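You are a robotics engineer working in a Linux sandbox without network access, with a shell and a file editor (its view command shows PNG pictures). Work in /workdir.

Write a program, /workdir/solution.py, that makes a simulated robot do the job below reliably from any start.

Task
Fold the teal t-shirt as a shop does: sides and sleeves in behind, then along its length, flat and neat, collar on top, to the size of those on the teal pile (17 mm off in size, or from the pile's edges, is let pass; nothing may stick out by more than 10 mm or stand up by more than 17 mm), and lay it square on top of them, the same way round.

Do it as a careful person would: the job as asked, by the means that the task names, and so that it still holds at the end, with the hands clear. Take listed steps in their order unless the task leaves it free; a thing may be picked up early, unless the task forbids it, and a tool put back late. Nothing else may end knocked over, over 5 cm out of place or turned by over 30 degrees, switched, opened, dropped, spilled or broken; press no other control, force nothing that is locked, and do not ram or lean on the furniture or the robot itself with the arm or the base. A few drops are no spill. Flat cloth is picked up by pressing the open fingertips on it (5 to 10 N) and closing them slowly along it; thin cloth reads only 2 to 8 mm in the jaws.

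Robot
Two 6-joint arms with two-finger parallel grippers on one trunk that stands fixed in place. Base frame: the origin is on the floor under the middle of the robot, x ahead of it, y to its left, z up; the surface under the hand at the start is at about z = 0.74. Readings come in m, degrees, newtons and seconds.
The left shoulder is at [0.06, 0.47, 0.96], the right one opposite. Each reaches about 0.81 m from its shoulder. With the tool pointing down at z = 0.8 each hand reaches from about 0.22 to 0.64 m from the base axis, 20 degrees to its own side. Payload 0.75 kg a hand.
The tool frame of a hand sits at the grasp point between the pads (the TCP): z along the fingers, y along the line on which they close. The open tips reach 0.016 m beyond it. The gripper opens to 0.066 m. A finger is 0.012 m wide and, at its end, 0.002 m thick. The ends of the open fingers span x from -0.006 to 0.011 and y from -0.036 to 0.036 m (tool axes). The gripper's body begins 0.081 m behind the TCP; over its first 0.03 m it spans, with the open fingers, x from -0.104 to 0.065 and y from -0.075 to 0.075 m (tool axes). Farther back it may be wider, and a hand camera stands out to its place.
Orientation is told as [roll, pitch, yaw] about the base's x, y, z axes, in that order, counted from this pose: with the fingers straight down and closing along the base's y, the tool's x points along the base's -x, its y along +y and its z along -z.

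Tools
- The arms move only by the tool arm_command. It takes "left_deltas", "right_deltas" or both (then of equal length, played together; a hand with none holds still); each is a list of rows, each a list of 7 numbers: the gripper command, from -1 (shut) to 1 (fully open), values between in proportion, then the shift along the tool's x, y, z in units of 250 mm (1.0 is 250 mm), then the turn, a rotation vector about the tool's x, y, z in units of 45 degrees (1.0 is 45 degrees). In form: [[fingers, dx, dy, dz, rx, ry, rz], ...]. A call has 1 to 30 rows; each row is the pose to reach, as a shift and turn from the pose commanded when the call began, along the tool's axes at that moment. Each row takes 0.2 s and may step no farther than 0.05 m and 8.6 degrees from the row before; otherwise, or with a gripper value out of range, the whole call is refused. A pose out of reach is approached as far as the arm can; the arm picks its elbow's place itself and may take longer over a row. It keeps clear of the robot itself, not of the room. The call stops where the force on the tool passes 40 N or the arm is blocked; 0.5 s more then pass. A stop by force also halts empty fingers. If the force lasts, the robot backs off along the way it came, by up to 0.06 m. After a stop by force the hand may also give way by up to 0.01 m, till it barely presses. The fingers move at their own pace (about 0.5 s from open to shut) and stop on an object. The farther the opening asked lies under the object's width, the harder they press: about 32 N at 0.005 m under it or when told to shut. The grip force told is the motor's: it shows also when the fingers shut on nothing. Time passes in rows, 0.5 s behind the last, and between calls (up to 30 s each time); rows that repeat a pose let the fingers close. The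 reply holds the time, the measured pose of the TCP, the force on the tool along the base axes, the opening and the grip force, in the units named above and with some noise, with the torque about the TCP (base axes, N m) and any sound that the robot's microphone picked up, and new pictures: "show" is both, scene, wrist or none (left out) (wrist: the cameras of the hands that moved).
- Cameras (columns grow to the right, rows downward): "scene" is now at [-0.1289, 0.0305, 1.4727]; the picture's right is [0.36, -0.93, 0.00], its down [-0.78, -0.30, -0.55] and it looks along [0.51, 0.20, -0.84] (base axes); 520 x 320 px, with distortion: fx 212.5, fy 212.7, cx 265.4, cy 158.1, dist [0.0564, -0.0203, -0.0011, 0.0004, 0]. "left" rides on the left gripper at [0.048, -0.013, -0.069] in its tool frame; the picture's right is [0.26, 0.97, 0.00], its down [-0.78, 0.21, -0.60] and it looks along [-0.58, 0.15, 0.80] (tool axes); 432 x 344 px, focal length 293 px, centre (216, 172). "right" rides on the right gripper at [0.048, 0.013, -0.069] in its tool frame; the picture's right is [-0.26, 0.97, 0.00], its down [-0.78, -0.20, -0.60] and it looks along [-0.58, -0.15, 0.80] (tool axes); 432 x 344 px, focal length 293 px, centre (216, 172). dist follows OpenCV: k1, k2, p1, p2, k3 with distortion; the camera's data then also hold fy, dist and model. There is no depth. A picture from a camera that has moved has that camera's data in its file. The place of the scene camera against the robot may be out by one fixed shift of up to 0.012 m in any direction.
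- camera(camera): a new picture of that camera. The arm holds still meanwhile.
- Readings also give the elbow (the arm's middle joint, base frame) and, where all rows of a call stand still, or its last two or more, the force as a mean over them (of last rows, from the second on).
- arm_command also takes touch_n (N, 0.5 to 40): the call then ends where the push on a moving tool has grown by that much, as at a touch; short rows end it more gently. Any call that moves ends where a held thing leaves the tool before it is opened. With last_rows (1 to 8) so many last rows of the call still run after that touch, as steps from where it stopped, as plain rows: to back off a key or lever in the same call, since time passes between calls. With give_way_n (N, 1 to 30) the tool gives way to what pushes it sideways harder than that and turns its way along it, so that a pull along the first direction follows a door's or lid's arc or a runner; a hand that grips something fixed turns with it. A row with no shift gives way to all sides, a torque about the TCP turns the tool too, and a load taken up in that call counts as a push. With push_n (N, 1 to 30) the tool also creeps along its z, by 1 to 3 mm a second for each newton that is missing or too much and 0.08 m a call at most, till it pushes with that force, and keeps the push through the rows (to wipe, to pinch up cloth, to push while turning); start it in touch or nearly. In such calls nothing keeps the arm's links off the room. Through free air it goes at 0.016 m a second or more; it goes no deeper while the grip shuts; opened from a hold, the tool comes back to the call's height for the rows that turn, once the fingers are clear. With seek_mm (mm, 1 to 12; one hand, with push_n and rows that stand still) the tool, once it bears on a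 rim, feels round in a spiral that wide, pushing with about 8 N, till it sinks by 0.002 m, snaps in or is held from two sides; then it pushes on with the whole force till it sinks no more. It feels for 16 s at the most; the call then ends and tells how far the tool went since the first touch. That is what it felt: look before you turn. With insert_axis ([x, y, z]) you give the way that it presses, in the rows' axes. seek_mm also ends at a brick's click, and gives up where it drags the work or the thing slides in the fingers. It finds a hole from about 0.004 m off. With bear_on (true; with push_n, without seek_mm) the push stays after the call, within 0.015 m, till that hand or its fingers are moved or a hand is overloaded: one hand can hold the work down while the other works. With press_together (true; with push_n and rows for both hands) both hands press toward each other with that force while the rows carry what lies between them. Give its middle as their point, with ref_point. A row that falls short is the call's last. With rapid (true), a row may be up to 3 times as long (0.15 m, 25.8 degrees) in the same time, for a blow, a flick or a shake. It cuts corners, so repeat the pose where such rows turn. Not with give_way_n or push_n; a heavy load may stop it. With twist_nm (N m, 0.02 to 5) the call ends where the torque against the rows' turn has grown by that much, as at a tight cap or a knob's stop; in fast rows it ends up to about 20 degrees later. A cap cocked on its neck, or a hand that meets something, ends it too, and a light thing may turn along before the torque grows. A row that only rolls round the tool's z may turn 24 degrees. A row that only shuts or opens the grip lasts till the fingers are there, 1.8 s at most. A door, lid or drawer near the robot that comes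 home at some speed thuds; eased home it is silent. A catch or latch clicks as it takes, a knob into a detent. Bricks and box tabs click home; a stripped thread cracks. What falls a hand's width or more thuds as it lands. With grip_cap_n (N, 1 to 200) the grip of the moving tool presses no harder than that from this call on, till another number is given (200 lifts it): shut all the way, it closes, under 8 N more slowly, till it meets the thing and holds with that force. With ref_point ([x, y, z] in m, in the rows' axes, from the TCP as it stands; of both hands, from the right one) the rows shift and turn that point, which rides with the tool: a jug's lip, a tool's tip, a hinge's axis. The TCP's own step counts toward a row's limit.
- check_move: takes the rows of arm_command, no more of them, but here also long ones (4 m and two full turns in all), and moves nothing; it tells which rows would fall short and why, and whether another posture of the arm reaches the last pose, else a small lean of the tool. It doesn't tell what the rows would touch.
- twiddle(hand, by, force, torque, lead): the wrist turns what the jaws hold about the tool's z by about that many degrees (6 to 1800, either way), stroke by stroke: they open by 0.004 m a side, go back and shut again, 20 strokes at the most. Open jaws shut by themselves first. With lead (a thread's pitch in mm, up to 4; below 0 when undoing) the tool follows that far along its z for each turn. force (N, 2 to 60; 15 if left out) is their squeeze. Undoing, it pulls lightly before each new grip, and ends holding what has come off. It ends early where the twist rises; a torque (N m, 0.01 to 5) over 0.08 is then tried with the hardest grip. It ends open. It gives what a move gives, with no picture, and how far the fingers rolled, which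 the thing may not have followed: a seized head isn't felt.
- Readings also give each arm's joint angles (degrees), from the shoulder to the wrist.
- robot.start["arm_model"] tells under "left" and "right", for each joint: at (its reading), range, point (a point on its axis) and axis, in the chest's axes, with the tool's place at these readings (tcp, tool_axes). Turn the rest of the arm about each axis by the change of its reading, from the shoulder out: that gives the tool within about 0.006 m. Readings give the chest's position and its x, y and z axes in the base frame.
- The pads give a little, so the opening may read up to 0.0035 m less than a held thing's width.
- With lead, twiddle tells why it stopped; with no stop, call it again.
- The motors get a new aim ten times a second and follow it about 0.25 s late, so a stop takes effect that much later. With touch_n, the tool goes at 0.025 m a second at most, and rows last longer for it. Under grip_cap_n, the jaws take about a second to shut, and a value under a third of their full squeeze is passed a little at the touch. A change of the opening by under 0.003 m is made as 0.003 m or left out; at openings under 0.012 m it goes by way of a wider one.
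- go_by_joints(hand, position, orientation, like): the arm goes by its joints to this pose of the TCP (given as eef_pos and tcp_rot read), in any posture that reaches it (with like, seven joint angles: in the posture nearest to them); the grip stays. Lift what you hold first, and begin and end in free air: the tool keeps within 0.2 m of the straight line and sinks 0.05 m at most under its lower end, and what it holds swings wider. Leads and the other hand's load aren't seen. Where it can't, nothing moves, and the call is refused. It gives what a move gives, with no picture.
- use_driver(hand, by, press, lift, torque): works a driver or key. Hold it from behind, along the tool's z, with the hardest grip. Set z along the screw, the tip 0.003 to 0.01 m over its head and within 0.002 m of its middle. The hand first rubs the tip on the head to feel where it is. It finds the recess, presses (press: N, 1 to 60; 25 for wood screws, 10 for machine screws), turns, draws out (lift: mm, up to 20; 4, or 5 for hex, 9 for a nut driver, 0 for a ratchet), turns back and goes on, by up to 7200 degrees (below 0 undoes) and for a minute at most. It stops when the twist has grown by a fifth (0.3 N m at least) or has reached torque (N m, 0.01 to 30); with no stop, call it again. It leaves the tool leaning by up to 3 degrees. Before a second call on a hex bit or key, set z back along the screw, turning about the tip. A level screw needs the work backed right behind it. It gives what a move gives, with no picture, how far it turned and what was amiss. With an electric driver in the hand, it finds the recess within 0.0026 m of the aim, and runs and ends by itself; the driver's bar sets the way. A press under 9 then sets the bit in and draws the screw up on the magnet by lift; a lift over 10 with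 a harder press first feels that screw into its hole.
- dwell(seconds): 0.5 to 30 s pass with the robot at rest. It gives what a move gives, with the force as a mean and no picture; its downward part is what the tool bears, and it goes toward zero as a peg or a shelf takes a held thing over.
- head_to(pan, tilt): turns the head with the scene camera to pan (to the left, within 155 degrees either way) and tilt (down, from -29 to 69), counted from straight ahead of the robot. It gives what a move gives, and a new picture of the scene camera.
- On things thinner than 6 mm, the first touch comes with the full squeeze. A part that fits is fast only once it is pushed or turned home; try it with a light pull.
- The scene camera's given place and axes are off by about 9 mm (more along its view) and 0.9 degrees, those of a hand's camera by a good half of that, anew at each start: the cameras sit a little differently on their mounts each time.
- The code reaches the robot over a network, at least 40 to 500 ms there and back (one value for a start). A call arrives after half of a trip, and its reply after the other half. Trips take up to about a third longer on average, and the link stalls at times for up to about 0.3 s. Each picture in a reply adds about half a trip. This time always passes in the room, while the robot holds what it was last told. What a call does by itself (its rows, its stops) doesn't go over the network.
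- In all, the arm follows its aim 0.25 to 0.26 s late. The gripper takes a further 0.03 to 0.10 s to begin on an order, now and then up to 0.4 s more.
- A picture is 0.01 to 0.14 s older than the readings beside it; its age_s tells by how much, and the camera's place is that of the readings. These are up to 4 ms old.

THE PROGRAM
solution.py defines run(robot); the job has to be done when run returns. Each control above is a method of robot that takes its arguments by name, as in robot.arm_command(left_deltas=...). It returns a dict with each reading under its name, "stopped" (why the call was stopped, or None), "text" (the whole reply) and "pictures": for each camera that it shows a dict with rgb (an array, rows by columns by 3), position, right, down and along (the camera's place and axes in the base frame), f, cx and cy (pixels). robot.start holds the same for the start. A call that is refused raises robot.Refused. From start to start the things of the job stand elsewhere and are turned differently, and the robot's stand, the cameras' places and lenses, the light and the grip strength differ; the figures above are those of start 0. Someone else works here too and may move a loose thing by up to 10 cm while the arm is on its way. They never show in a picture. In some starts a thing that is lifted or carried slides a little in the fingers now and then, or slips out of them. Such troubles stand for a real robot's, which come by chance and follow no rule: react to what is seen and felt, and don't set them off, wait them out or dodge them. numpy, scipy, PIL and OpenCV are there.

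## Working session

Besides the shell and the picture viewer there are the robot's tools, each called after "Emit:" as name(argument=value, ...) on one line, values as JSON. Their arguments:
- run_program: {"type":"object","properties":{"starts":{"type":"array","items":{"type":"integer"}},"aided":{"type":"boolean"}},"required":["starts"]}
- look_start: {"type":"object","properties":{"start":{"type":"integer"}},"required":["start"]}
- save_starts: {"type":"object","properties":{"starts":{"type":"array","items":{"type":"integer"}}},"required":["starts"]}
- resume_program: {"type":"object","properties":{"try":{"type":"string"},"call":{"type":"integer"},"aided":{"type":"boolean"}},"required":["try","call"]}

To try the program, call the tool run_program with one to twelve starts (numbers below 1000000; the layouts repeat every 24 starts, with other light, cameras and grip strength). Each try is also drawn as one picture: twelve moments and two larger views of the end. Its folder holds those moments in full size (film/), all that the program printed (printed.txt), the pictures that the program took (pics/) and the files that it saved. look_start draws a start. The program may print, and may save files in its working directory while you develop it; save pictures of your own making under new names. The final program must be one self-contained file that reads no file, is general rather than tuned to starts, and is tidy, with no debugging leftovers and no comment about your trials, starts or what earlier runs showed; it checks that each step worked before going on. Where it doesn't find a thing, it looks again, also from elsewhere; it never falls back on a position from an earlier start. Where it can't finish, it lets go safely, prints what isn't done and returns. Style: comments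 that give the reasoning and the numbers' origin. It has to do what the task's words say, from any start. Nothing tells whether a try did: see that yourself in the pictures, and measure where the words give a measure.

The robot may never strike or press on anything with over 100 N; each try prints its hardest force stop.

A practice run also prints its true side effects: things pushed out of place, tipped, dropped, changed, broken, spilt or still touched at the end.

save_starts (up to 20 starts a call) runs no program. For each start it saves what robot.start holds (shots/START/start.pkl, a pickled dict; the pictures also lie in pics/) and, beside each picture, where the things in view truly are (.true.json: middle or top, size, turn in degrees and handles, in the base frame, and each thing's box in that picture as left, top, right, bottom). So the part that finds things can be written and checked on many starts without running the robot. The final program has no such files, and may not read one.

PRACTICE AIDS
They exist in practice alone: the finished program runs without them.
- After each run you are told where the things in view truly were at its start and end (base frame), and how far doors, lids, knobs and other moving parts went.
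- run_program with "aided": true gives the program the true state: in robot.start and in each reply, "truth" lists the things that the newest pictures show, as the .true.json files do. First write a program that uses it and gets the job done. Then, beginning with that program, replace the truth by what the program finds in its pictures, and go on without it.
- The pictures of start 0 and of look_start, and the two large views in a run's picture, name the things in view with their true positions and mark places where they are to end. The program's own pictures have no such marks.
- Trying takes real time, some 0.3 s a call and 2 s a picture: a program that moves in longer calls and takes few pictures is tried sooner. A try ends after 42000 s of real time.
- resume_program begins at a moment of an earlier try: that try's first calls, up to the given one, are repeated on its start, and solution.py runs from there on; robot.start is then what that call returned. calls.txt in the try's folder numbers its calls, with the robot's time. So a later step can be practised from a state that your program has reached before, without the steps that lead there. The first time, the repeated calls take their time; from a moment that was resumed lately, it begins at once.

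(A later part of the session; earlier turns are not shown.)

```bash
cd /workdir && wc -l src/*.py exp/p4.py && cat src/a_base.py
```

```text
  202 src/a_base.py
  163 src/b_vision.py
  704 src/c_job.py
   79 src/z_dev.py
   16 exp/p4.py
 1164 total
"""Folds the teal t-shirt and lays it on the teal pile."""
import math
import re
from collections import namedtuple

import cv2
import numpy as np
from scipy.optimize import least_squares
from scipy.spatial.transform import Rotation
from scipy.stats import siegelslopes

HANDS = ('left', 'right')
SIDE = {'left': 1, 'right': -1}
SHOULDER = {hand: np.array([0.06, 0.47 * SIDE[hand], 0.96]) for hand in HANDS}
TABLE = 0.74
TIP = 0.016          # the fingertips reach this far beyond the TCP
OPEN = 0.066
UP = np.array([0.0, 0.0, 1.0])

# Where a hand is to be: its fingertips, its tool axes and its opening (None keeps it).
Pose = namedtuple('Pose', 'tip axes gap', defaults=[None])


class Trouble(Exception):
    """A step did not work."""


# ---------------------------------------------------------------- geometry

def unit(v):
    return v / np.linalg.norm(v)


def heading(v):
    return math.degrees(math.atan2(v[1], v[0]))


def direction(degrees):
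    return np.array([math.cos(math.radians(degrees)), math.sin(math.radians(degrees))])


def left_of(v):
    return np.array([-v[1], v[0]])


def wrap(degrees):
    return (degrees + 180) % 360 - 180


def over(xy, height):
    """The point at this height over the table."""
    return np.array([xy[0], xy[1], TABLE + height])


def tool_axes(roll_pitch_yaw):
    return Rotation.from_euler('xyz', roll_pitch_yaw, degrees=True).as_matrix() @ np.diag([-1.0, 1.0, -1.0])


def leaned(axes, toward, degrees):
    """The same tool with its wrist leaning toward a level direction."""
    return Rotation.from_rotvec(np.append(left_of(toward), 0) * math.radians(degrees)).as_matrix() @ axes


def pitched(yaw, degrees=0.0):
    """Fingers pointing down and this far ahead; the two fingertips stay level."""
    return leaned(tool_axes([0, 0, yaw]), -direction(yaw), degrees)


def bearing(hand, point):
    return heading(np.asarray(point)[:2] - SHOULDER[hand][:2])


def posture(hand, tip, axes):
    """The span from shoulder to wrist (m), the shoulder's dip, the wrist's bend and the last joint's twist.

    From the arm model: the wrist lies 0.2 m behind the TCP, the upper arm is 0.306 m long and
    cranked by 11.3 degrees, and the forearm is 0.3 m long.
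    """
    wrist = tip - (0.2 + TIP) * axes[:, 2] - SHOULDER[hand]
    span = np.linalg.norm(wrist)
    dip = math.acos(wrist[2] / span) - math.acos(min(1.0, (0.3058 ** 2 + span ** 2 - 0.3 ** 2) / (2 * 0.3058 * span)))
    forearm = unit(wrist - 0.3058 * np.append(math.sin(dip) * unit(wrist[:2]), math.cos(dip)))
    hinge = np.cross(forearm, axes[:, 2])
    return (span, math.degrees(dip) - 11.3, math.degrees(math.acos(np.clip(forearm @ axes[:, 2], -1, 1))),
            math.degrees(math.atan2(hinge @ axes[:, 0], hinge @ axes[:, 1])))


def twist(hand, pose):
    return posture(hand, pose.tip, pose.axes)[3]


def slack(hand, tip, axes):
    """How far a pose is inside the arm's reach (m; a degree at a joint counts as a millimetre).

    The shoulder dips by 70 degrees and the wrist bends by 126; 3 degrees of each are kept in hand.
    """
    span, dip, bend, _ = posture(hand, tip, axes)
    return min(0.6 - span, 0.001 * (67 - dip), 0.001 * (123 - bend))


def reaching(hand, tip, axes, least=0.0, gap=None):
    """The pose with the least lean toward the hand's shoulder that is within reach."""
    tip = np.asarray(tip, float)
    back = -direction(bearing(hand, tip))
    # Of the poses that reach, max takes the first.
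    return max((Pose(tip, leaned(axes, back, lean), gap) for lean in np.arange(least, 80, 2.0)),
               key=lambda pose: min(slack(hand, tip, pose.axes), 0.004))


def level(hand, tip, yaw, pitch):
    """Tool axes that reach with the least change of pitch, so that both fingertips touch down together."""
    sign = 1 if abs(wrap(bearing(hand, tip) - yaw)) <= 90 else -1
    # Pressing aims some 15 mm beyond the table; of the pitches that reach there, max takes the first.
    return max((pitched(yaw, tried) for tried in np.arange(pitch, 52 * sign, 2.0 * sign)),
               key=lambda axes: min(slack(hand, tip + 0.015 * axes[:, 2], axes), 0.002))


# ---------------------------------------------------------------- motion

class Arms:
    """Moves the hands along lines between poses and keeps the newest readings."""

    def __init__(self, robot):
        self.robot = robot
        self.reading = robot.start
        self.aim = {hand: self.pose(hand)._replace(gap=OPEN) for hand in HANDS}

    def pose(self, hand):
        axes = tool_axes(self.reading[hand + '_tcp_rot'])
        return Pose(np.array(self.reading[hand + '_eef_pos']) + TIP * axes[:, 2], axes)

    def tip(self, hand):
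        return self.pose(hand).tip

    def holds(self, hand):
        """Shut on nothing the jaws read 0; cloth reads from 1 mm, a big wad still under 20 mm."""
        return 0.0008 < self.reading[hand + '_finger_gap'] < 0.02

    def move(self, *stations, step=0.048, turn=8.4, **options):
        """Goes through the stations, each {hand: Pose}, by at most step (m) and turn (degrees) a row."""
        hands = list(stations[0])
        rows = {hand: [self.aim[hand]] for hand in hands}
        for station in stations:
            legs = {hand: self._leg(hand, rows[hand][-1], station[hand]) for hand in hands}
            count = max(1, *(math.ceil(max(length / step, angle / turn)) for length, angle, _ in legs.values()))
            for hand in hands:
                rows[hand] += [legs[hand][2](i / count) for i in range(1, count + 1)]
        show = options.pop('show', 'none')
        total = len(rows[hands[0]]) - 1
        # A call takes 30 rows; the fast turns of free moves are kept under half a turn a call.
        most = 30 if 'push_n' in options else 21
        for first in range(0, total, most):
            last = min(first + most, total)
            deltas = {hand + '_deltas': [self._row(rows[hand][first], pose) for pose in rows[hand][first + 1:last + 1]]
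                      for hand in hands}
            self.reading = self.robot.arm_command(**deltas, **options, show=show if last == total else 'none')
            shortfall = {hand: float(metres) for hand, metres in
                         re.findall(r'(left|right) hand out of reach.*?short by ([\d.]+) m', self.reading['text'])}
            # Falling short by no more than the arms sag anyway does no harm.
            cut_short = self.reading['stopped'] or max(shortfall.values(), default=0) > 0.02
            for hand in hands:
                self.aim[hand] = rows[hand][last]
                if cut_short or shortfall.get(hand, 0) > 0.008 or 'push_n' in options:
                    # Such a call ends elsewhere than its rows say, and the next one counts from there.
                    self.aim[hand] = self.pose(hand)._replace(gap=self.aim[hand].gap)
            if cut_short:
                return False
        return True

    def free(self, hand, pose):
        """Gets a hand that was stopped back to a pose in free air: up and open first, then by its joints."""
        stuck = self.pose(hand)
        self.move({hand: Pose(stuck.tip - 0.03 * stuck.axes[:, 2] + 0.08 * UP, stuck.axes, OPEN)})
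        angles = Rotation.from_matrix(pose.axes @ np.diag([-1.0, 1.0, -1.0])).as_euler('xyz', degrees=True)
        self.reading = self.robot.go_by_joints(hand=hand, position=(pose.tip - TIP * pose.axes[:, 2]).tolist(),
                                               orientation=angles.tolist(), like=[0, 0, 0, 90, 0, 60, 0])
        self.aim[hand] = pose
        if self.reading['stopped']:
            raise Trouble('a hand is stuck')

    @staticmethod
    def _leg(hand, start, end):
        """Length, turn and course of the straight way of the TCP between two poses."""
        begin = start.tip - TIP * start.axes[:, 2]
        shift = end.tip - TIP * end.axes[:, 2] - begin
        spin = Rotation.from_matrix(start.axes.T @ end.axes).as_rotvec()
        turn = twist(hand, start) - twist(hand, end) + bearing(hand, end.tip) - bearing(hand, start.tip)
        if abs(turn) > 120 and turn * (start.axes @ spin)[2] < 0:
            spin *= 1 - 2 * math.pi / np.linalg.norm(spin)      # the short way round would pass the joint's end
        opening = 0.0 if end.gap is None else end.gap - start.gap

        def at(share):
            axes = start.axes @ Rotation.from_rotvec(spin * share).as_matrix()
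            return Pose(begin + shift * share + TIP * axes[:, 2], axes, start.gap + opening * share)
        return np.linalg.norm(shift), math.degrees(np.linalg.norm(spin)), at

    @staticmethod
    def _row(origin, pose):
        shift = origin.axes.T @ (pose.tip - origin.tip - TIP * (pose.axes - origin.axes)[:, 2])
        spin = Rotation.from_matrix(origin.axes.T @ pose.axes).as_rotvec(degrees=True)
        return [float(v) for v in (np.clip(2 * pose.gap / OPEN - 1, -1, 1), *(shift / 0.25), *(spin / 45))]
```

```bash
cd /workdir && cat src/b_vision.py
```

```text
# ---------------------------------------------------------------- pictures

class View:
    """A picture with its camera, corrected by a turn and a shift in the camera's own axes."""

    def __init__(self, picture, correction=np.zeros(6)):
        self.picture = picture
        self.rgb = np.asarray(picture['rgb'], np.float32)
        axes = np.column_stack([picture['right'], picture['down'], picture['along']])
        self.eye = np.array(picture['position']) + axes @ correction[3:]
        self.axes = axes @ Rotation.from_rotvec(correction[:3]).as_matrix()

    def pixels(self, points):
        p = self.picture
        local = (points - self.eye) @ self.axes
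        depth = np.maximum(local[..., 2], 1e-3)
        x, y = np.clip(local[..., 0] / depth, -2, 2), np.clip(local[..., 1] / depth, -2, 2)
        k1, k2, p1, p2, k3 = p.get('dist', (0, 0, 0, 0, 0))
        r2 = x * x + y * y
        radial = np.maximum(1 + r2 * (k1 + r2 * (k2 + r2 * k3)), 0.8)
        u = x * radial + 2 * p1 * x * y + p2 * (r2 + 2 * x * x)
        v = y * radial + 2 * p2 * x * y + p1 * (r2 + 2 * y * y)
        return np.stack([u * p['f'] + p['cx'], v * p.get('fy', p['f']) + p['cy']], -1)

    def colours(self, grid, height):
        """The picture laid out on a grid of (x, y) places at this height; black where it ends."""
        points = np.concatenate([grid, np.full(grid.shape[:2] + (1,), TABLE + height)], -1)
        at = self.pixels(points).astype(np.float32)
        return cv2.remap(self.rgb, at[..., 0], at[..., 1], cv2.INTER_LINEAR)

    def patches(self, grid, height, without=None):
        """The outlines of the teal patches on a grid, as (x, y) points, largest first.

        What the solid with the corners `without` covers in the picture is left out.
        """
        cell = grid[1, 0, 0] - grid[0, 0, 0]
        teal = tealness(self.colours(grid, height))
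        if without is not None:
            rays = without - self.eye
            cover = self.eye[:2] + rays[:, :2] * ((TABLE + height - self.eye[2]) / rays[:, 2:])
            cells = np.round((cover - grid[0, 0]) / cell).astype(np.int32)[:, ::-1]
            cv2.fillConvexPoly(teal, cv2.convexHull(np.ascontiguousarray(cells)), -1.0)
        sure = cv2.morphologyEx((teal > 0.07).astype(np.uint8), cv2.MORPH_OPEN, np.ones((3, 3)))
        # The edge lies half way from wood to cloth; the grey robot does too, so only next to sure cloth.
        mask = (cv2.dilate(sure, np.ones((5, 5))) > 0) & (teal > -0.03)
        contours, _ = cv2.findContours(mask.astype(np.uint8), cv2.RETR_EXTERNAL, cv2.CHAIN_APPROX_NONE)
        contours = sorted(contours, key=cv2.contourArea, reverse=True)
        return [grid[c[:, 0, 1], c[:, 0, 0]] for c in contours if cv2.contourArea(c) * cell ** 2 > 1e-4]


def grid_round(centre, reach, cell):
    """Places (x, y) in rows and columns, out to reach on each side of centre."""
    xs, ys = (np.arange(c - r, c + r, cell) for c, r in zip(centre, np.broadcast_to(reach, 2)))
    return np.stack(np.meshgrid(xs, ys, indexing='ij'), -1)


def tealness(rgb):
    """About +0.2 on the cloth, -0.25 on wood and 0 on the robot, in light and in shadow."""
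    return (np.minimum(rgb[..., 1], rgb[..., 2]) - rgb[..., 0]) / (rgb.sum(-1) + 10)


def area(outline):
    return cv2.contourArea(cv2.convexHull(outline.astype(np.float32)))


def farthest(points, way, band=0.002):
    """The middle of the points that lie farthest along a direction."""
    along = points @ way
    return points[along >= along.max() - band].mean(0)


def edge(outline, outward, middle, reach):
    """A point on the outline's straight edge and its normal, from the stretch within reach of middle."""
    along = left_of(outward)
    places = (outline - middle) @ along
    rim = [farthest(outline[near], outward, 0.001) for near in
           (np.abs(places - place) < 0.003 for place in np.arange(-reach, reach, 0.005)) if near.any()]
    if len(rim) < 8:
        raise Trouble('an edge of the shirt is not in view')
    x, y = ((np.array(rim) - middle) @ np.column_stack([along, outward])).T
    slope, offset = siegelslopes(y, x)          # by medians first, so a hand before the edge does no harm
    close = np.abs(y - offset - slope * x) <= max(0.005, np.median(np.abs(y - offset - slope * x)))
    slope, offset = np.polyfit(x[close], y[close], 1)
    return middle + offset * outward, unit(outward - slope * along)


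def printed_area(view, outline, height):
    """How much of what lies well within an outline is not teal (m2)."""
    grid = grid_round((outline.min(0) + outline.max(0)) / 2, np.ptp(outline, axis=0) / 2 + 0.01, 0.002)
    inside = np.zeros(grid.shape[:2], np.uint8)
    cv2.fillPoly(inside, [np.ascontiguousarray(np.round((outline - grid[0, 0]) / 0.002).astype(np.int32)[:, ::-1])], 1)
    return np.sum((cv2.erode(inside, np.ones((15, 15))) > 0) & (tealness(view.colours(grid, height)) < 0.04)) * 0.002 ** 2


def white_hills(view, outline, height):
    """The places (4 mm2 each) of each print of white hills, 55 cm2 in size, that lies within an outline."""
    grid = grid_round((outline.min(0) + outline.max(0)) / 2, np.ptp(outline, axis=0) / 2 + 0.05, 0.002)
    inside = np.zeros(grid.shape[:2], np.uint8)
    cells = np.round((outline - grid[0, 0]) / 0.002).astype(np.int32)[:, ::-1]
    cv2.fillConvexPoly(inside, cv2.convexHull(np.ascontiguousarray(cells)), 1)
    rgb = view.colours(grid, height)
    # In blue light the white is twice as bright as the cloth, the wood and the print's yellow.
    cloth, white = np.percentile(rgb[inside > 0, 2], (50, 97))
    _, labels = cv2.connectedComponents((rgb[..., 2] > (cloth + white) / 2).astype(np.uint8))
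    sizes = np.bincount(labels[inside > 0])
    found = [grid[(labels == label) & (tealness(rgb) < 0.09)] for label in np.flatnonzero(sizes > 600) if label]
    return [hills for hills in found if 800 < len(hills) < 2000]


def visible_tip(pose):
    """The last 5 mm of the fingers are too thin for the scene camera; their middle lies at tool x = 2.5 mm."""
    return pose.tip + pose.axes @ np.array([0.0025, 0.0, -0.005])


def fingertip_pixel(view, empty, pose):
    """Where the shut fingers end in a scene picture, or None; empty is that picture without the hands."""
    expected, behind = view.pixels(np.array([visible_tip(pose), pose.tip - 0.03 * pose.axes[:, 2]]))
    pointing = unit(expected - behind)
    offsets = np.stack(np.meshgrid(*[np.arange(-16, 16, 0.2)] * 2), -1)
    at = (expected + offsets).astype(np.float32)
    now, before = (cv2.remap(v.rgb, at[..., 0], at[..., 1], cv2.INTER_LINEAR) for v in (view, empty))
    if np.mean(tealness(before) < -0.05) < 0.9:
        return None
    ratio = now[..., 0] / (before[..., 0] + 1)
    # Half way from the wood's brightness to the black fingers'.
    dark = ratio < (np.percentile(ratio, 75) + np.percentile(ratio, 3)) / 2
    count, labels, stats, _ = cv2.connectedComponentsWithStats(dark.astype(np.uint8))
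    if count < 2 or np.percentile(ratio, 3) > 0.55:
        return None
    end = farthest(offsets[labels == 1 + np.argmax(stats[1:, cv2.CC_STAT_AREA])], pointing, 0.8)
    return expected + end if np.abs(end).max() < 13 else None


def scene_correction(picture, tips, pixels):
    """The camera's turn and shift that bring the fingertips to their pixels.

    The residuals are weighed by what is stated of them: the arms read to about a pixel, and the
    camera is off by about 0.9 degrees and, with its fixed shift, by about 12 mm.
    """
    spread = np.array([math.radians(0.7)] * 3 + [0.009] * 3)

    def residuals(scaled):
        return np.append(View(picture, scaled * spread).pixels(tips) - pixels, scaled)
    return least_squares(residuals, np.zeros(6), loss='soft_l1', f_scale=2.0).x * spread


def wrist_correction(pictures, pose):
    """The hand camera's shift across its view that puts the shut fingertips at their peak in its pictures."""
    # The fingers ride with the camera, so they alone are dark in every picture.
    bright = cv2.GaussianBlur(np.max([np.asarray(p['rgb'], np.float32).max(-1) for p in pictures], 0), (0, 0), 1.0)
    view = View(pictures[-1])
    peak = pose.tip + 0.0085 * pose.axes[:, 0]      # the corner of the fingers' end that faces the camera
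    expected = view.pixels(peak)
    u, v = np.round(expected).astype(int)
    window = bright[v - 60:v + 70, u - 70:u + 70].astype(np.uint8)
    dark = cv2.threshold(window, 0, 1, cv2.THRESH_BINARY_INV | cv2.THRESH_OTSU)[1]
    _, labels, stats, _ = cv2.connectedComponentsWithStats(dark)
    rows, columns = np.nonzero(labels == 1 + np.argmax(stats[1:, cv2.CC_STAT_AREA]))
    found = farthest(np.column_stack([columns + u - 70, rows + v - 60]), np.array([0, -1]), 2)
    depth = (peak - view.eye) @ view.axes[:, 2]
    return np.array([0, 0, 0, *((expected - found) * depth / view.picture['f']), 0])
```

```bash
cd /workdir && sed -n 1,370p src/c_job.py
```

```text
# ---------------------------------------------------------------- the job

PILE_WIDTH, PILE_LENGTH, PILE_HEIGHT = 0.189, 0.229, 0.062
HALF_BODY, SHIRT_LENGTH = 0.1625, 0.44
RIGHT_CAMERA = np.array([0.048, 0.013, -0.069])
RIGHT_CAMERA_AXES = np.array([[-0.26, 0.97, 0.0], [-0.78, -0.2, -0.6], [-0.58, -0.15, 0.8]])

# A corner to pinch: where the scene camera sees it, the direction in which it is the outermost bit,
# the way from it to the middle of the grip, the direction of the outer finger, how the hand stands,
# the height of its outline, the most that the jaws may read, and whether it is a rounded right angle.
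Corner = namedtuple('Corner', 'place outward inset outer yaw pitch roll opening height thickest shape',
                    defaults=[0.0, 0.0, 0.04, 0.004, 0.02, 'pointed'])


class Frame(namedtuple('Frame', 'origin along')):
    """A level frame; `across` points to the left of `along`."""

    @property
    def across(self):
        return left_of(self.along)

    def at(self, along, across):
        return self.origin + along * self.along + across * self.across

    def of(self, points):
        return (np.asarray(points)[..., :2] - self.origin) @ np.column_stack([self.along, self.across])

    def turn_to(self, other):
        return wrap(heading(other.along) - heading(self.along))

    def near(self, other, distance, degrees):
        return np.linalg.norm(self.origin - other.origin) < distance and abs(self.turn_to(other)) < degrees

    def moved(self, along, across=0.0, turn=0.0):
        return Frame(self.at(along, across), direction(heading(self.along) + turn))

    def rim(self, outline, side, places):
        """How far the outline reaches to the left (side 1) or right (side -1) at these places along the frame."""
        along, across = self.of(outline).T
        return np.array([np.max(side * across[np.abs(along - place) < 0.005], initial=0.0) for place in places])

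    def toward(self, other, share):
        return Frame(self.origin + (other.origin - self.origin) * share,
                     direction(heading(self.along) + self.turn_to(other) * share))


# Side by side where both hands reach them: the folded shirt before it is turned over, and the pile.
STAGE = Frame(np.array([0.36, 0.1]), direction(-15))
BENCH = Frame(np.array([0.375, -0.19]), direction(0))


def print_frame(hills):
    """The frame of a folded shirt, toward its collar, by its print.

    On the pile's shirts the hills lie 50 mm behind the middle. They taper toward the collar, and
    their long axis is 1.9 degrees off the shirt's width.
    """
    middle = hills.mean(0)
    up = np.linalg.svd(hills - middle, full_matrices=False)[2][1]
    along = direction(heading(up * np.sign(np.sum(((hills - middle) @ up) ** 3))) + 1.9)
    return Frame(middle + 0.05 * along, along)


def pile_corners(pile, margin=0.0):
    return np.array([pile.at(a * (PILE_LENGTH / 2 + margin), b * (PILE_WIDTH / 2 + margin)) for a in (-1, 1) for b in (-1, 1)])


CLEAR = 0.045       # the fingertips lie up to 20 mm from where they are read and seen


class Stroke(namedtuple('Stroke', 'pile side length skew bend')):
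    """A push of the pile with the right hand's two open fingertips.

    It goes toward side (degrees from the pile's collar), drifts by skew to the left of that and
    turns the pile by bend (degrees a metre).
    """

    def frame(self, gone):
        """The pile's middle and the direction of the push, when the stroke has gone this far."""
        turn = self.bend * gone
        return self.pile.moved(0, 0, self.side + turn / 2).moved(gone, gone * math.tan(math.radians(self.skew)), turn / 2)

    def end(self):
        return self.frame(self.length).moved(0, 0, -self.side)

    def pusher(self, gone, clear=0.0):
        """To bend the pile's way, the push has to pass its middle by the curvature times its half depth squared.

        The fingers widen upward; pitched, only their tips touch. From behind the wrist has less room for that.
        """
        frame = self.frame(gone)
        depth, pitch = (PILE_WIDTH / 2, 26) if self.side else (PILE_LENGTH / 2, 18)
        offset = -depth * math.tan(math.radians(self.skew)) - depth ** 2 * math.radians(self.bend)
        return Pose(over(frame.at(-depth - clear, offset), 0.018), pitched(heading(frame.along), pitch))

    def possible(self, margin):
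        """Within reach, over the table (its near edge lies at x < 0.225) and clear of the trunk."""
        for gone, clear in ((0, CLEAR), (0, 0), (self.length, 0)):
            tip, axes, _ = self.pusher(gone, clear)
            span, _, _, turn = posture('right', tip, axes)
            if min(0.625 + clear - span, tip[0] - 0.235, np.linalg.norm((tip - SHOULDER['right'])[:2]) - 0.24,
                   0.002 * (172 - abs(turn))) < margin:
                return False
        return True


def way_home(pile, home, most=4, margin=0.0):
    """The best of the ways of up to so many strokes that bring the pile home: its cost and its strokes.

    The cost is the miss in metres, with 30 degrees as 4 cm, and a little for each stroke and its bend.
    The pile stays on the fingers up to 10 degrees askew and round a bend of 400 degrees a metre.
    It ends some 15 mm from where a stroke should take it, so later strokes need that much room.
    """
    ways = [(math.hypot(np.linalg.norm(pile.origin - home.origin), pile.turn_to(home) * 0.04 / 30), [])]
    for side in (-90, 0, 90) if most and ways[0][0] > 0.015 else ():
        way = pile.moved(0, 0, side).of(home.origin)
        lengths = {min(way[0], longest) for longest in (0.24, 0.14, 0.07)[:most] if way[0] > 0.02}
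        # To turn the pile, the first stroke may also take it beyond home.
        for length in lengths | ({0.04, 0.07} if not margin and abs(way[0]) < 0.07 else set()):
            for turn in (0, -13, 13, -26, 26):
                stroke = Stroke(pile, side, length, np.clip(heading(way) - turn / 2, -10, 10), turn / length)
                if abs(stroke.bend) < 400 and stroke.possible(margin):
                    cost, rest = way_home(stroke.end(), home, most - 1, 0.015)
                    ways.append((cost + 0.004 + 0.004 * (stroke.bend / 400) ** 2, [stroke, *rest]))
    return min(ways, key=lambda way: way[0])


class Job:
    def __init__(self, robot):
        self.robot = robot
        self.arms = Arms(robot)
        self.correction = {camera: np.zeros(6) for camera in ('scene', *HANDS)}
        self.pile = self.home = None
        self.laid = None        # once the shirt lies on the pile: the pile's frame within that of the shirt's print
        self.way = []           # the stations through which the cloth was carried since it was pinched

    # ---- looking

    def view(self, camera):
        return View(self.arms.reading['pictures'][camera], self.correction[camera])

    def look_down(self, frame, height):
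        """The right hand's view from 0.37 m straight above, with the frame's length between the open fingers."""
        aimed = np.column_stack([np.append(frame.along, 0), np.append(-frame.across, 0), -UP])
        axes = aimed @ Rotation.from_matrix(RIGHT_CAMERA_AXES).as_matrix()
        station = {'right': Pose(over(frame.origin, height + 0.37) - axes @ (RIGHT_CAMERA - TIP * UP), axes, OPEN)}
        self.arms.move(station, station)
        self.arms.move(self.against_trail(station), show='wrist')
        return self.view('right')

    def stand_back(self, *before, hands=HANDS):
        """Takes the hands up and aside, where they hide neither the shirt nor the pile."""
        aside = {h: Pose(np.array([0.3, 0.45 * SIDE[h], 1.12]), pitched(-20 * SIDE[h], 25), OPEN) for h in hands}
        if self.arms.move(*before, aside, show='scene'):
            return
        for hand in hands:
            self.arms.free(hand, aside[hand])
        self.arms.move(aside, show='scene')

    def shirt(self, height=0.005):
        """The shirt's outline in the newest scene picture."""
        pile = np.array([over(corner, z) for corner in pile_corners(self.pile, 0.02) for z in (0, PILE_HEIGHT)])
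        patches = self.view('scene').patches(grid_round((0.56, -0.2), (0.36, 0.65), 0.002), height, pile)
        if not patches or area(patches[0]) < 0.008:
            raise Trouble('the shirt is not in view')
        return patches[0]

    def calibrate(self):
        """Finds how the cameras sit, by showing them the shut fingertips at places all over the table."""
        self.stand_back()
        self.arms.reading = self.robot.head_to(pan=-15, tilt=47)
        empty = self.view('scene')
        tips, pixels, close_ups = [], [], {hand: [] for hand in HANDS}
        for places in (((0.27, 0.22), (0.27, -0.15)), ((0.42, 0.2), (0.45, -0.2)), ((0.58, 0.15), (0.6, -0.2)),
                       ((0.55, 0.03), (0.66, -0.42)), ((0.27, 0.05), (0.6, -0.6))):
            station = {h: reaching(h, over(place, 0.12), pitched(-70 * SIDE[h], 30), gap=0.0)
                       for h, place in zip(HANDS, places)}
            self.arms.move(station, station, show='both')
            for hand in HANDS:
                close_ups[hand].append(self.arms.reading['pictures'][hand])
                pixel = fingertip_pixel(self.view('scene'), empty, self.arms.pose(hand))
                if pixel is not None:
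                    tips.append(visible_tip(self.arms.pose(hand)))
                    pixels.append(pixel)
        if tips:
            self.correction['scene'] = scene_correction(empty.picture, np.array(tips), np.array(pixels))
        for hand in HANDS:
            self.correction[hand] = wrist_correction(close_ups[hand], self.arms.pose(hand))
        self.stand_back()

    def folded(self, height, near=None):
        """The frame of the folded shirt nearest to a place, or else of the one that is best centred on its print."""
        view = self.view('scene')
        found = [(print_frame(hills), outline.mean(0) if near is None else near)
                 for outline in view.patches(grid_round((0.5, -0.2), (0.36, 0.65), 0.002), height) if area(outline) > 0.015
                 for hills in white_hills(view, outline, height)]
        found = [(np.linalg.norm(frame.origin - place), frame) for frame, place in found]
        if not found or min(found)[0] > 0.15:
            raise Trouble('no folded shirt with its print on top is in view')
        return min(found)[1]

    def find_pile(self, near=None):
        if self.laid is None:
            self.pile = self.folded(PILE_HEIGHT - 0.003, near)
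        else:
            top = self.folded(PILE_HEIGHT + 0.026, near)
            self.pile = Frame(top.at(*self.laid.origin), direction(heading(top.along) + heading(self.laid.along)))

    # ---- gripping

    @staticmethod
    def grip_axes(hand, corner, place, extra_roll):
        return leaned(level(hand, over(place, 0.002), corner.yaw, corner.pitch), corner.outer, corner.roll + extra_roll)

    def corner_close_up(self, hand, corner):
        """The corner as the hand's own camera sees it, or None."""
        window = 0.05 if corner.shape == 'rounded' else 0.035
        patches = self.view(hand).patches(grid_round(corner.place, 0.07, 0.001), corner.height)
        if corner.shape == 'rounded':
            inside = tuple(corner.place - 0.03 * corner.outward)
            patches = sorted(patches, key=lambda p: cv2.pointPolygonTest(p.astype(np.float32), inside, True))[-1:]
        near = [p[np.linalg.norm(p - corner.place, axis=1) < window] for p in patches]
        if not any(len(p) for p in near):
            return None
        near = np.concatenate(near)
        if corner.shape == 'rounded':
            sides = [direction(heading(corner.outward) + turn) for turn in (-45, 45)]
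            found = sum((near @ side).max() * side for side in sides)
        else:
            # A rolled-up cuff ends bluntly: take the middle of that end.
            found = farthest(near, corner.outward, 0.008 if corner.shape == 'rolled' else 0.002)
        return found if np.linalg.norm(found - corner.place) < window - 0.004 else None

    def pinch(self, corners, hover=0.035, via=()):
        """Pinches corners off the table, {hand: Corner}, and tells where they lay; a hand that misses aims anew."""
        arms = self.arms
        corners, places = dict(corners), {}
        self.way = []
        for attempt, extra_roll in enumerate((0, 4, -3, 7)):
            def above(height, gap):
                return {h: Pose(over(c.place + c.inset, height), self.grip_axes(h, c, c.place + c.inset, extra_roll), gap)
                        for h, c in corners.items()}
            if not arms.move(*([*via, above(hover + 0.04, OPEN)] if attempt == 0 else []), above(hover + 0.007, OPEN), show='wrist'):
                raise Trouble('a corner cannot be reached')
            for hand, corner in corners.items():
                found = self.corner_close_up(hand, corner)
                if found is None:
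                    raise Trouble('a corner is not where it was seen')
                corners[hand] = corner._replace(place=found)
            # The soft joints trail their aim by millimetres: take that out on the way down, twice.
            for height in (0.024, 0.011):
                station = {}
                for hand, corner in corners.items():
                    aim = over(corner.place + corner.inset, height) - 0.9 * (arms.tip(hand) - arms.aim[hand].tip)
                    axes = self.grip_axes(hand, corner, aim[:2], extra_roll)
                    # Pressing goes on along the fingers, by about 8 mm.
                    station[hand] = Pose(aim - np.append(0.008 * axes[:2, 2], 0), axes, corner.opening)
                arms.move(station, show='wrist' if height < 0.02 else 'none')
            # Press, then close along the table; a hair's shift in each row keeps it to its 0.2 s.
            closing = [{h: Pose(p.tip + 0.0006 * (i % 2 == 0) * p.axes[:, 0], p.axes, share * p.gap) for h, p in station.items()}
                       for i, share in enumerate((0.6, 0.2, 0, 0, 0))]
            arms.move(*[station] * 5, *closing, push_n=min(6 + attempt, 8), show='both')
            places.update({hand: corner.place for hand, corner in corners.items()})
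            for hand, corner in list(corners.items()):
                if not arms.holds(hand):
                    corners[hand] = corner._replace(inset=corner.inset - 0.003 * corner.outer)
                elif arms.reading[hand + '_finger_gap'] > corner.thickest and attempt < 2:
                    corners[hand] = corner._replace(inset=corner.inset + 0.004 * corner.outer)
                else:
                    del corners[hand]
            if not corners:
                return places
            # Opening wide on the table would drag the cloth along.
            arms.move(*({h: Pose(arms.aim[h].tip + rise * UP, arms.aim[h].axes, 0.013) for h in corners} for rise in (0.01, 0.04)))
        raise Trouble('the cloth does not come into the fingers')

    def carry(self, *stations, **options):
        """Moves with cloth in the hands and checks that it is still there."""
        self.way += [{h: self.arms.aim[h] for h in stations[0]}, *stations]
        done = self.arms.move(*stations, **options)
        if not all(self.arms.holds(hand) for hand in stations[0]):
            raise Trouble('the cloth slipped out of the fingers')
        if not done:
            raise Trouble('a move was cut short')

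    def against_trail(self, station):
        """The station, aimed beyond by as much as the soft joints now trail their aim."""
        return {h: reaching(h, p.tip - 0.9 * (self.arms.tip(h) - self.arms.aim[h].tip), p.axes, gap=p.gap)
                for h, p in station.items()}

    def let_go(self, **sweeps):
        """Opens a little, brushes each hand's pinched end flat by its sweep, and stands back."""
        self.way = []
        held = dict(self.arms.aim)
        self.stand_back(*({h: reaching(h, p.tip + np.append(sweeps.get(h, np.zeros(2)) * share + [0, aside * SIDE[h]], rise), p.axes, gap=gap)
                           for h, p in held.items()}
                          for share, rise, aside, gap in ((0, 0.001, 0, 0.012), (0.5, 0.002, 0, 0.025), (1, 0.004, 0, None),
                                                          (1, 0.07, 0, None), (1, 0.14, 0.06, None))))

    def put_down(self):
        """After a mishap: takes what is still held back the way it came, and lets go."""
        if self.way and any(self.arms.holds(hand) for hand in HANDS):
            reached = np.argmin([sum(np.linalg.norm(p.tip - self.arms.tip(h)) for h, p in station.items()) for station in self.way])
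            self.arms.move(*({h: reaching(h, p.tip + 0.02 * UP, p.axes) for h, p in station.items()}
                             for station in self.way[reached::-1]), step=0.035)
        self.let_go()

    def attempt(self, step, tries=3):
        """Does a step; after a mishap it puts the cloth down and begins the step again with a new look."""
        for left in reversed(range(tries)):
            try:
                return step()
            except Trouble as trouble:
                say('MISHAP', step.__name__, trouble)
                self.put_down()
                if not left:
                    raise

    # ---- the steps

    def spread(self, ways=(140, -100)):
        """Lifts the heap by its outermost bits, shakes it out and draws it onto the table."""
        heap = self.shirt(0.01)
        corners = {}
        for hand, outward in zip(HANDS, map(direction, ways)):
            place = farthest(heap, outward)
            inward = unit(heap.mean(0) - place)
            yaw = bearing(hand, place)
            corners[hand] = Corner(place, outward, 0.018 * inward, -inward, yaw, pitch=14, opening=0.055)
        self.pinch(corners, hover=0.06)

        def apart(x, half, height, pitch, yaw=50, y=0.0, turn=0):
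            return {h: reaching(h, over((x, y) + SIDE[h] * half * direction(90 + turn), height),
                                pitched(turn - SIDE[h] * yaw, pitch)) for h in HANDS}
        off = {h: Pose(self.arms.tip(h) + [0, 0.01 * SIDE[h], 0.09], self.arms.aim[h].axes) for h in HANDS}
        self.carry(off, apart(0.458, 0.18, 0.42, 50), apart(0.458, 0.216, 0.42, 50))
        shakes = [apart(0.458, 0.206, 0.5, 50), apart(0.458, 0.186, 0.36, 50)] * 2
        self.carry(*shakes, apart(0.458, 0.206, 0.42, 50), apart(0.458, 0.216, 0.42, 50), step=0.149, turn=25, rapid=True)
        self.carry(apart(0.635, 0.214, 0.33, 58, 35, 0.012, -12), apart(0.4, 0.218, 0.055, 20, 50, 0.063, -12),
                   apart(0.325, 0.219, 0.017, 15, 50, 0.08, -12))
        self.let_go()

    def pinch_open_side(self):
        """Takes the right cuff and hem corner of the shirt that lies spread, hem away from the robot."""
        outline = self.shirt()
        hem_left, hem_right = farthest(outline, direction(28)), farthest(outline, direction(-52))
        if abs(np.linalg.norm(hem_left - hem_right) - 2 * HALF_BODY) > 0.03:
            raise Trouble('the shirt did not come open')
        leftward = unit(hem_left - hem_right)
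        ahead = -left_of(leftward)
        outward = unit(farthest(outline, -leftward) - (hem_right - 0.22 * ahead + 0.05 * leftward))
        cuff = farthest(outline, outward)
        self.pinch({'left': Corner(cuff, outward, -0.003 * outward, outward, bearing('left', cuff), pitch=14, roll=7,
                                   opening=0.034, height=0.008, thickest=0.0045, shape='rolled'),
                    'right': Corner(hem_right, unit(ahead - leftward), 0.007 * leftward - 0.014 * ahead, -leftward, 20)},
                   via=[{'left': reaching('left', over((0.30, 0.0), 0.16), pitched(-60), 15),
                         'right': reaching('right', over((0.52, -0.2), 0.16), pitched(25), 15)}])
        self.carry({h: Pose(self.arms.tip(h) + 0.055 * UP, self.arms.aim[h].axes) for h in HANDS},
                   {'left': reaching('left', over((0.31, 0.03), 0.24), pitched(-66), 25),
                    'right': reaching('right', over((0.56, -0.14), 0.18), pitched(0), 25)}, step=0.045)

    def lay_crosswise(self):
        """Hangs the shirt by one side's cuff and hem corner and draws it across the table."""
        def hanging(x, height, lean=0, hem_ahead=0.0, hem_lower=0.083, twist=0, span=P['span']):
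            half = math.sqrt(span ** 2 - hem_lower ** 2) / 2
            return {'left': reaching('left', over((x, 0.01 + half), height), pitched(twist - 75), lean),
                    'right': reaching('right', over((x + hem_ahead, 0.01 - half), height - hem_lower), pitched(-60), lean)}
        self.carry(hanging(0.46, 0.40, 25, 0.03), hanging(0.50, 0.52, 45), step=0.045)
        # A twist of the cuff lets the shoulders swing open where they still lie over the back.
```

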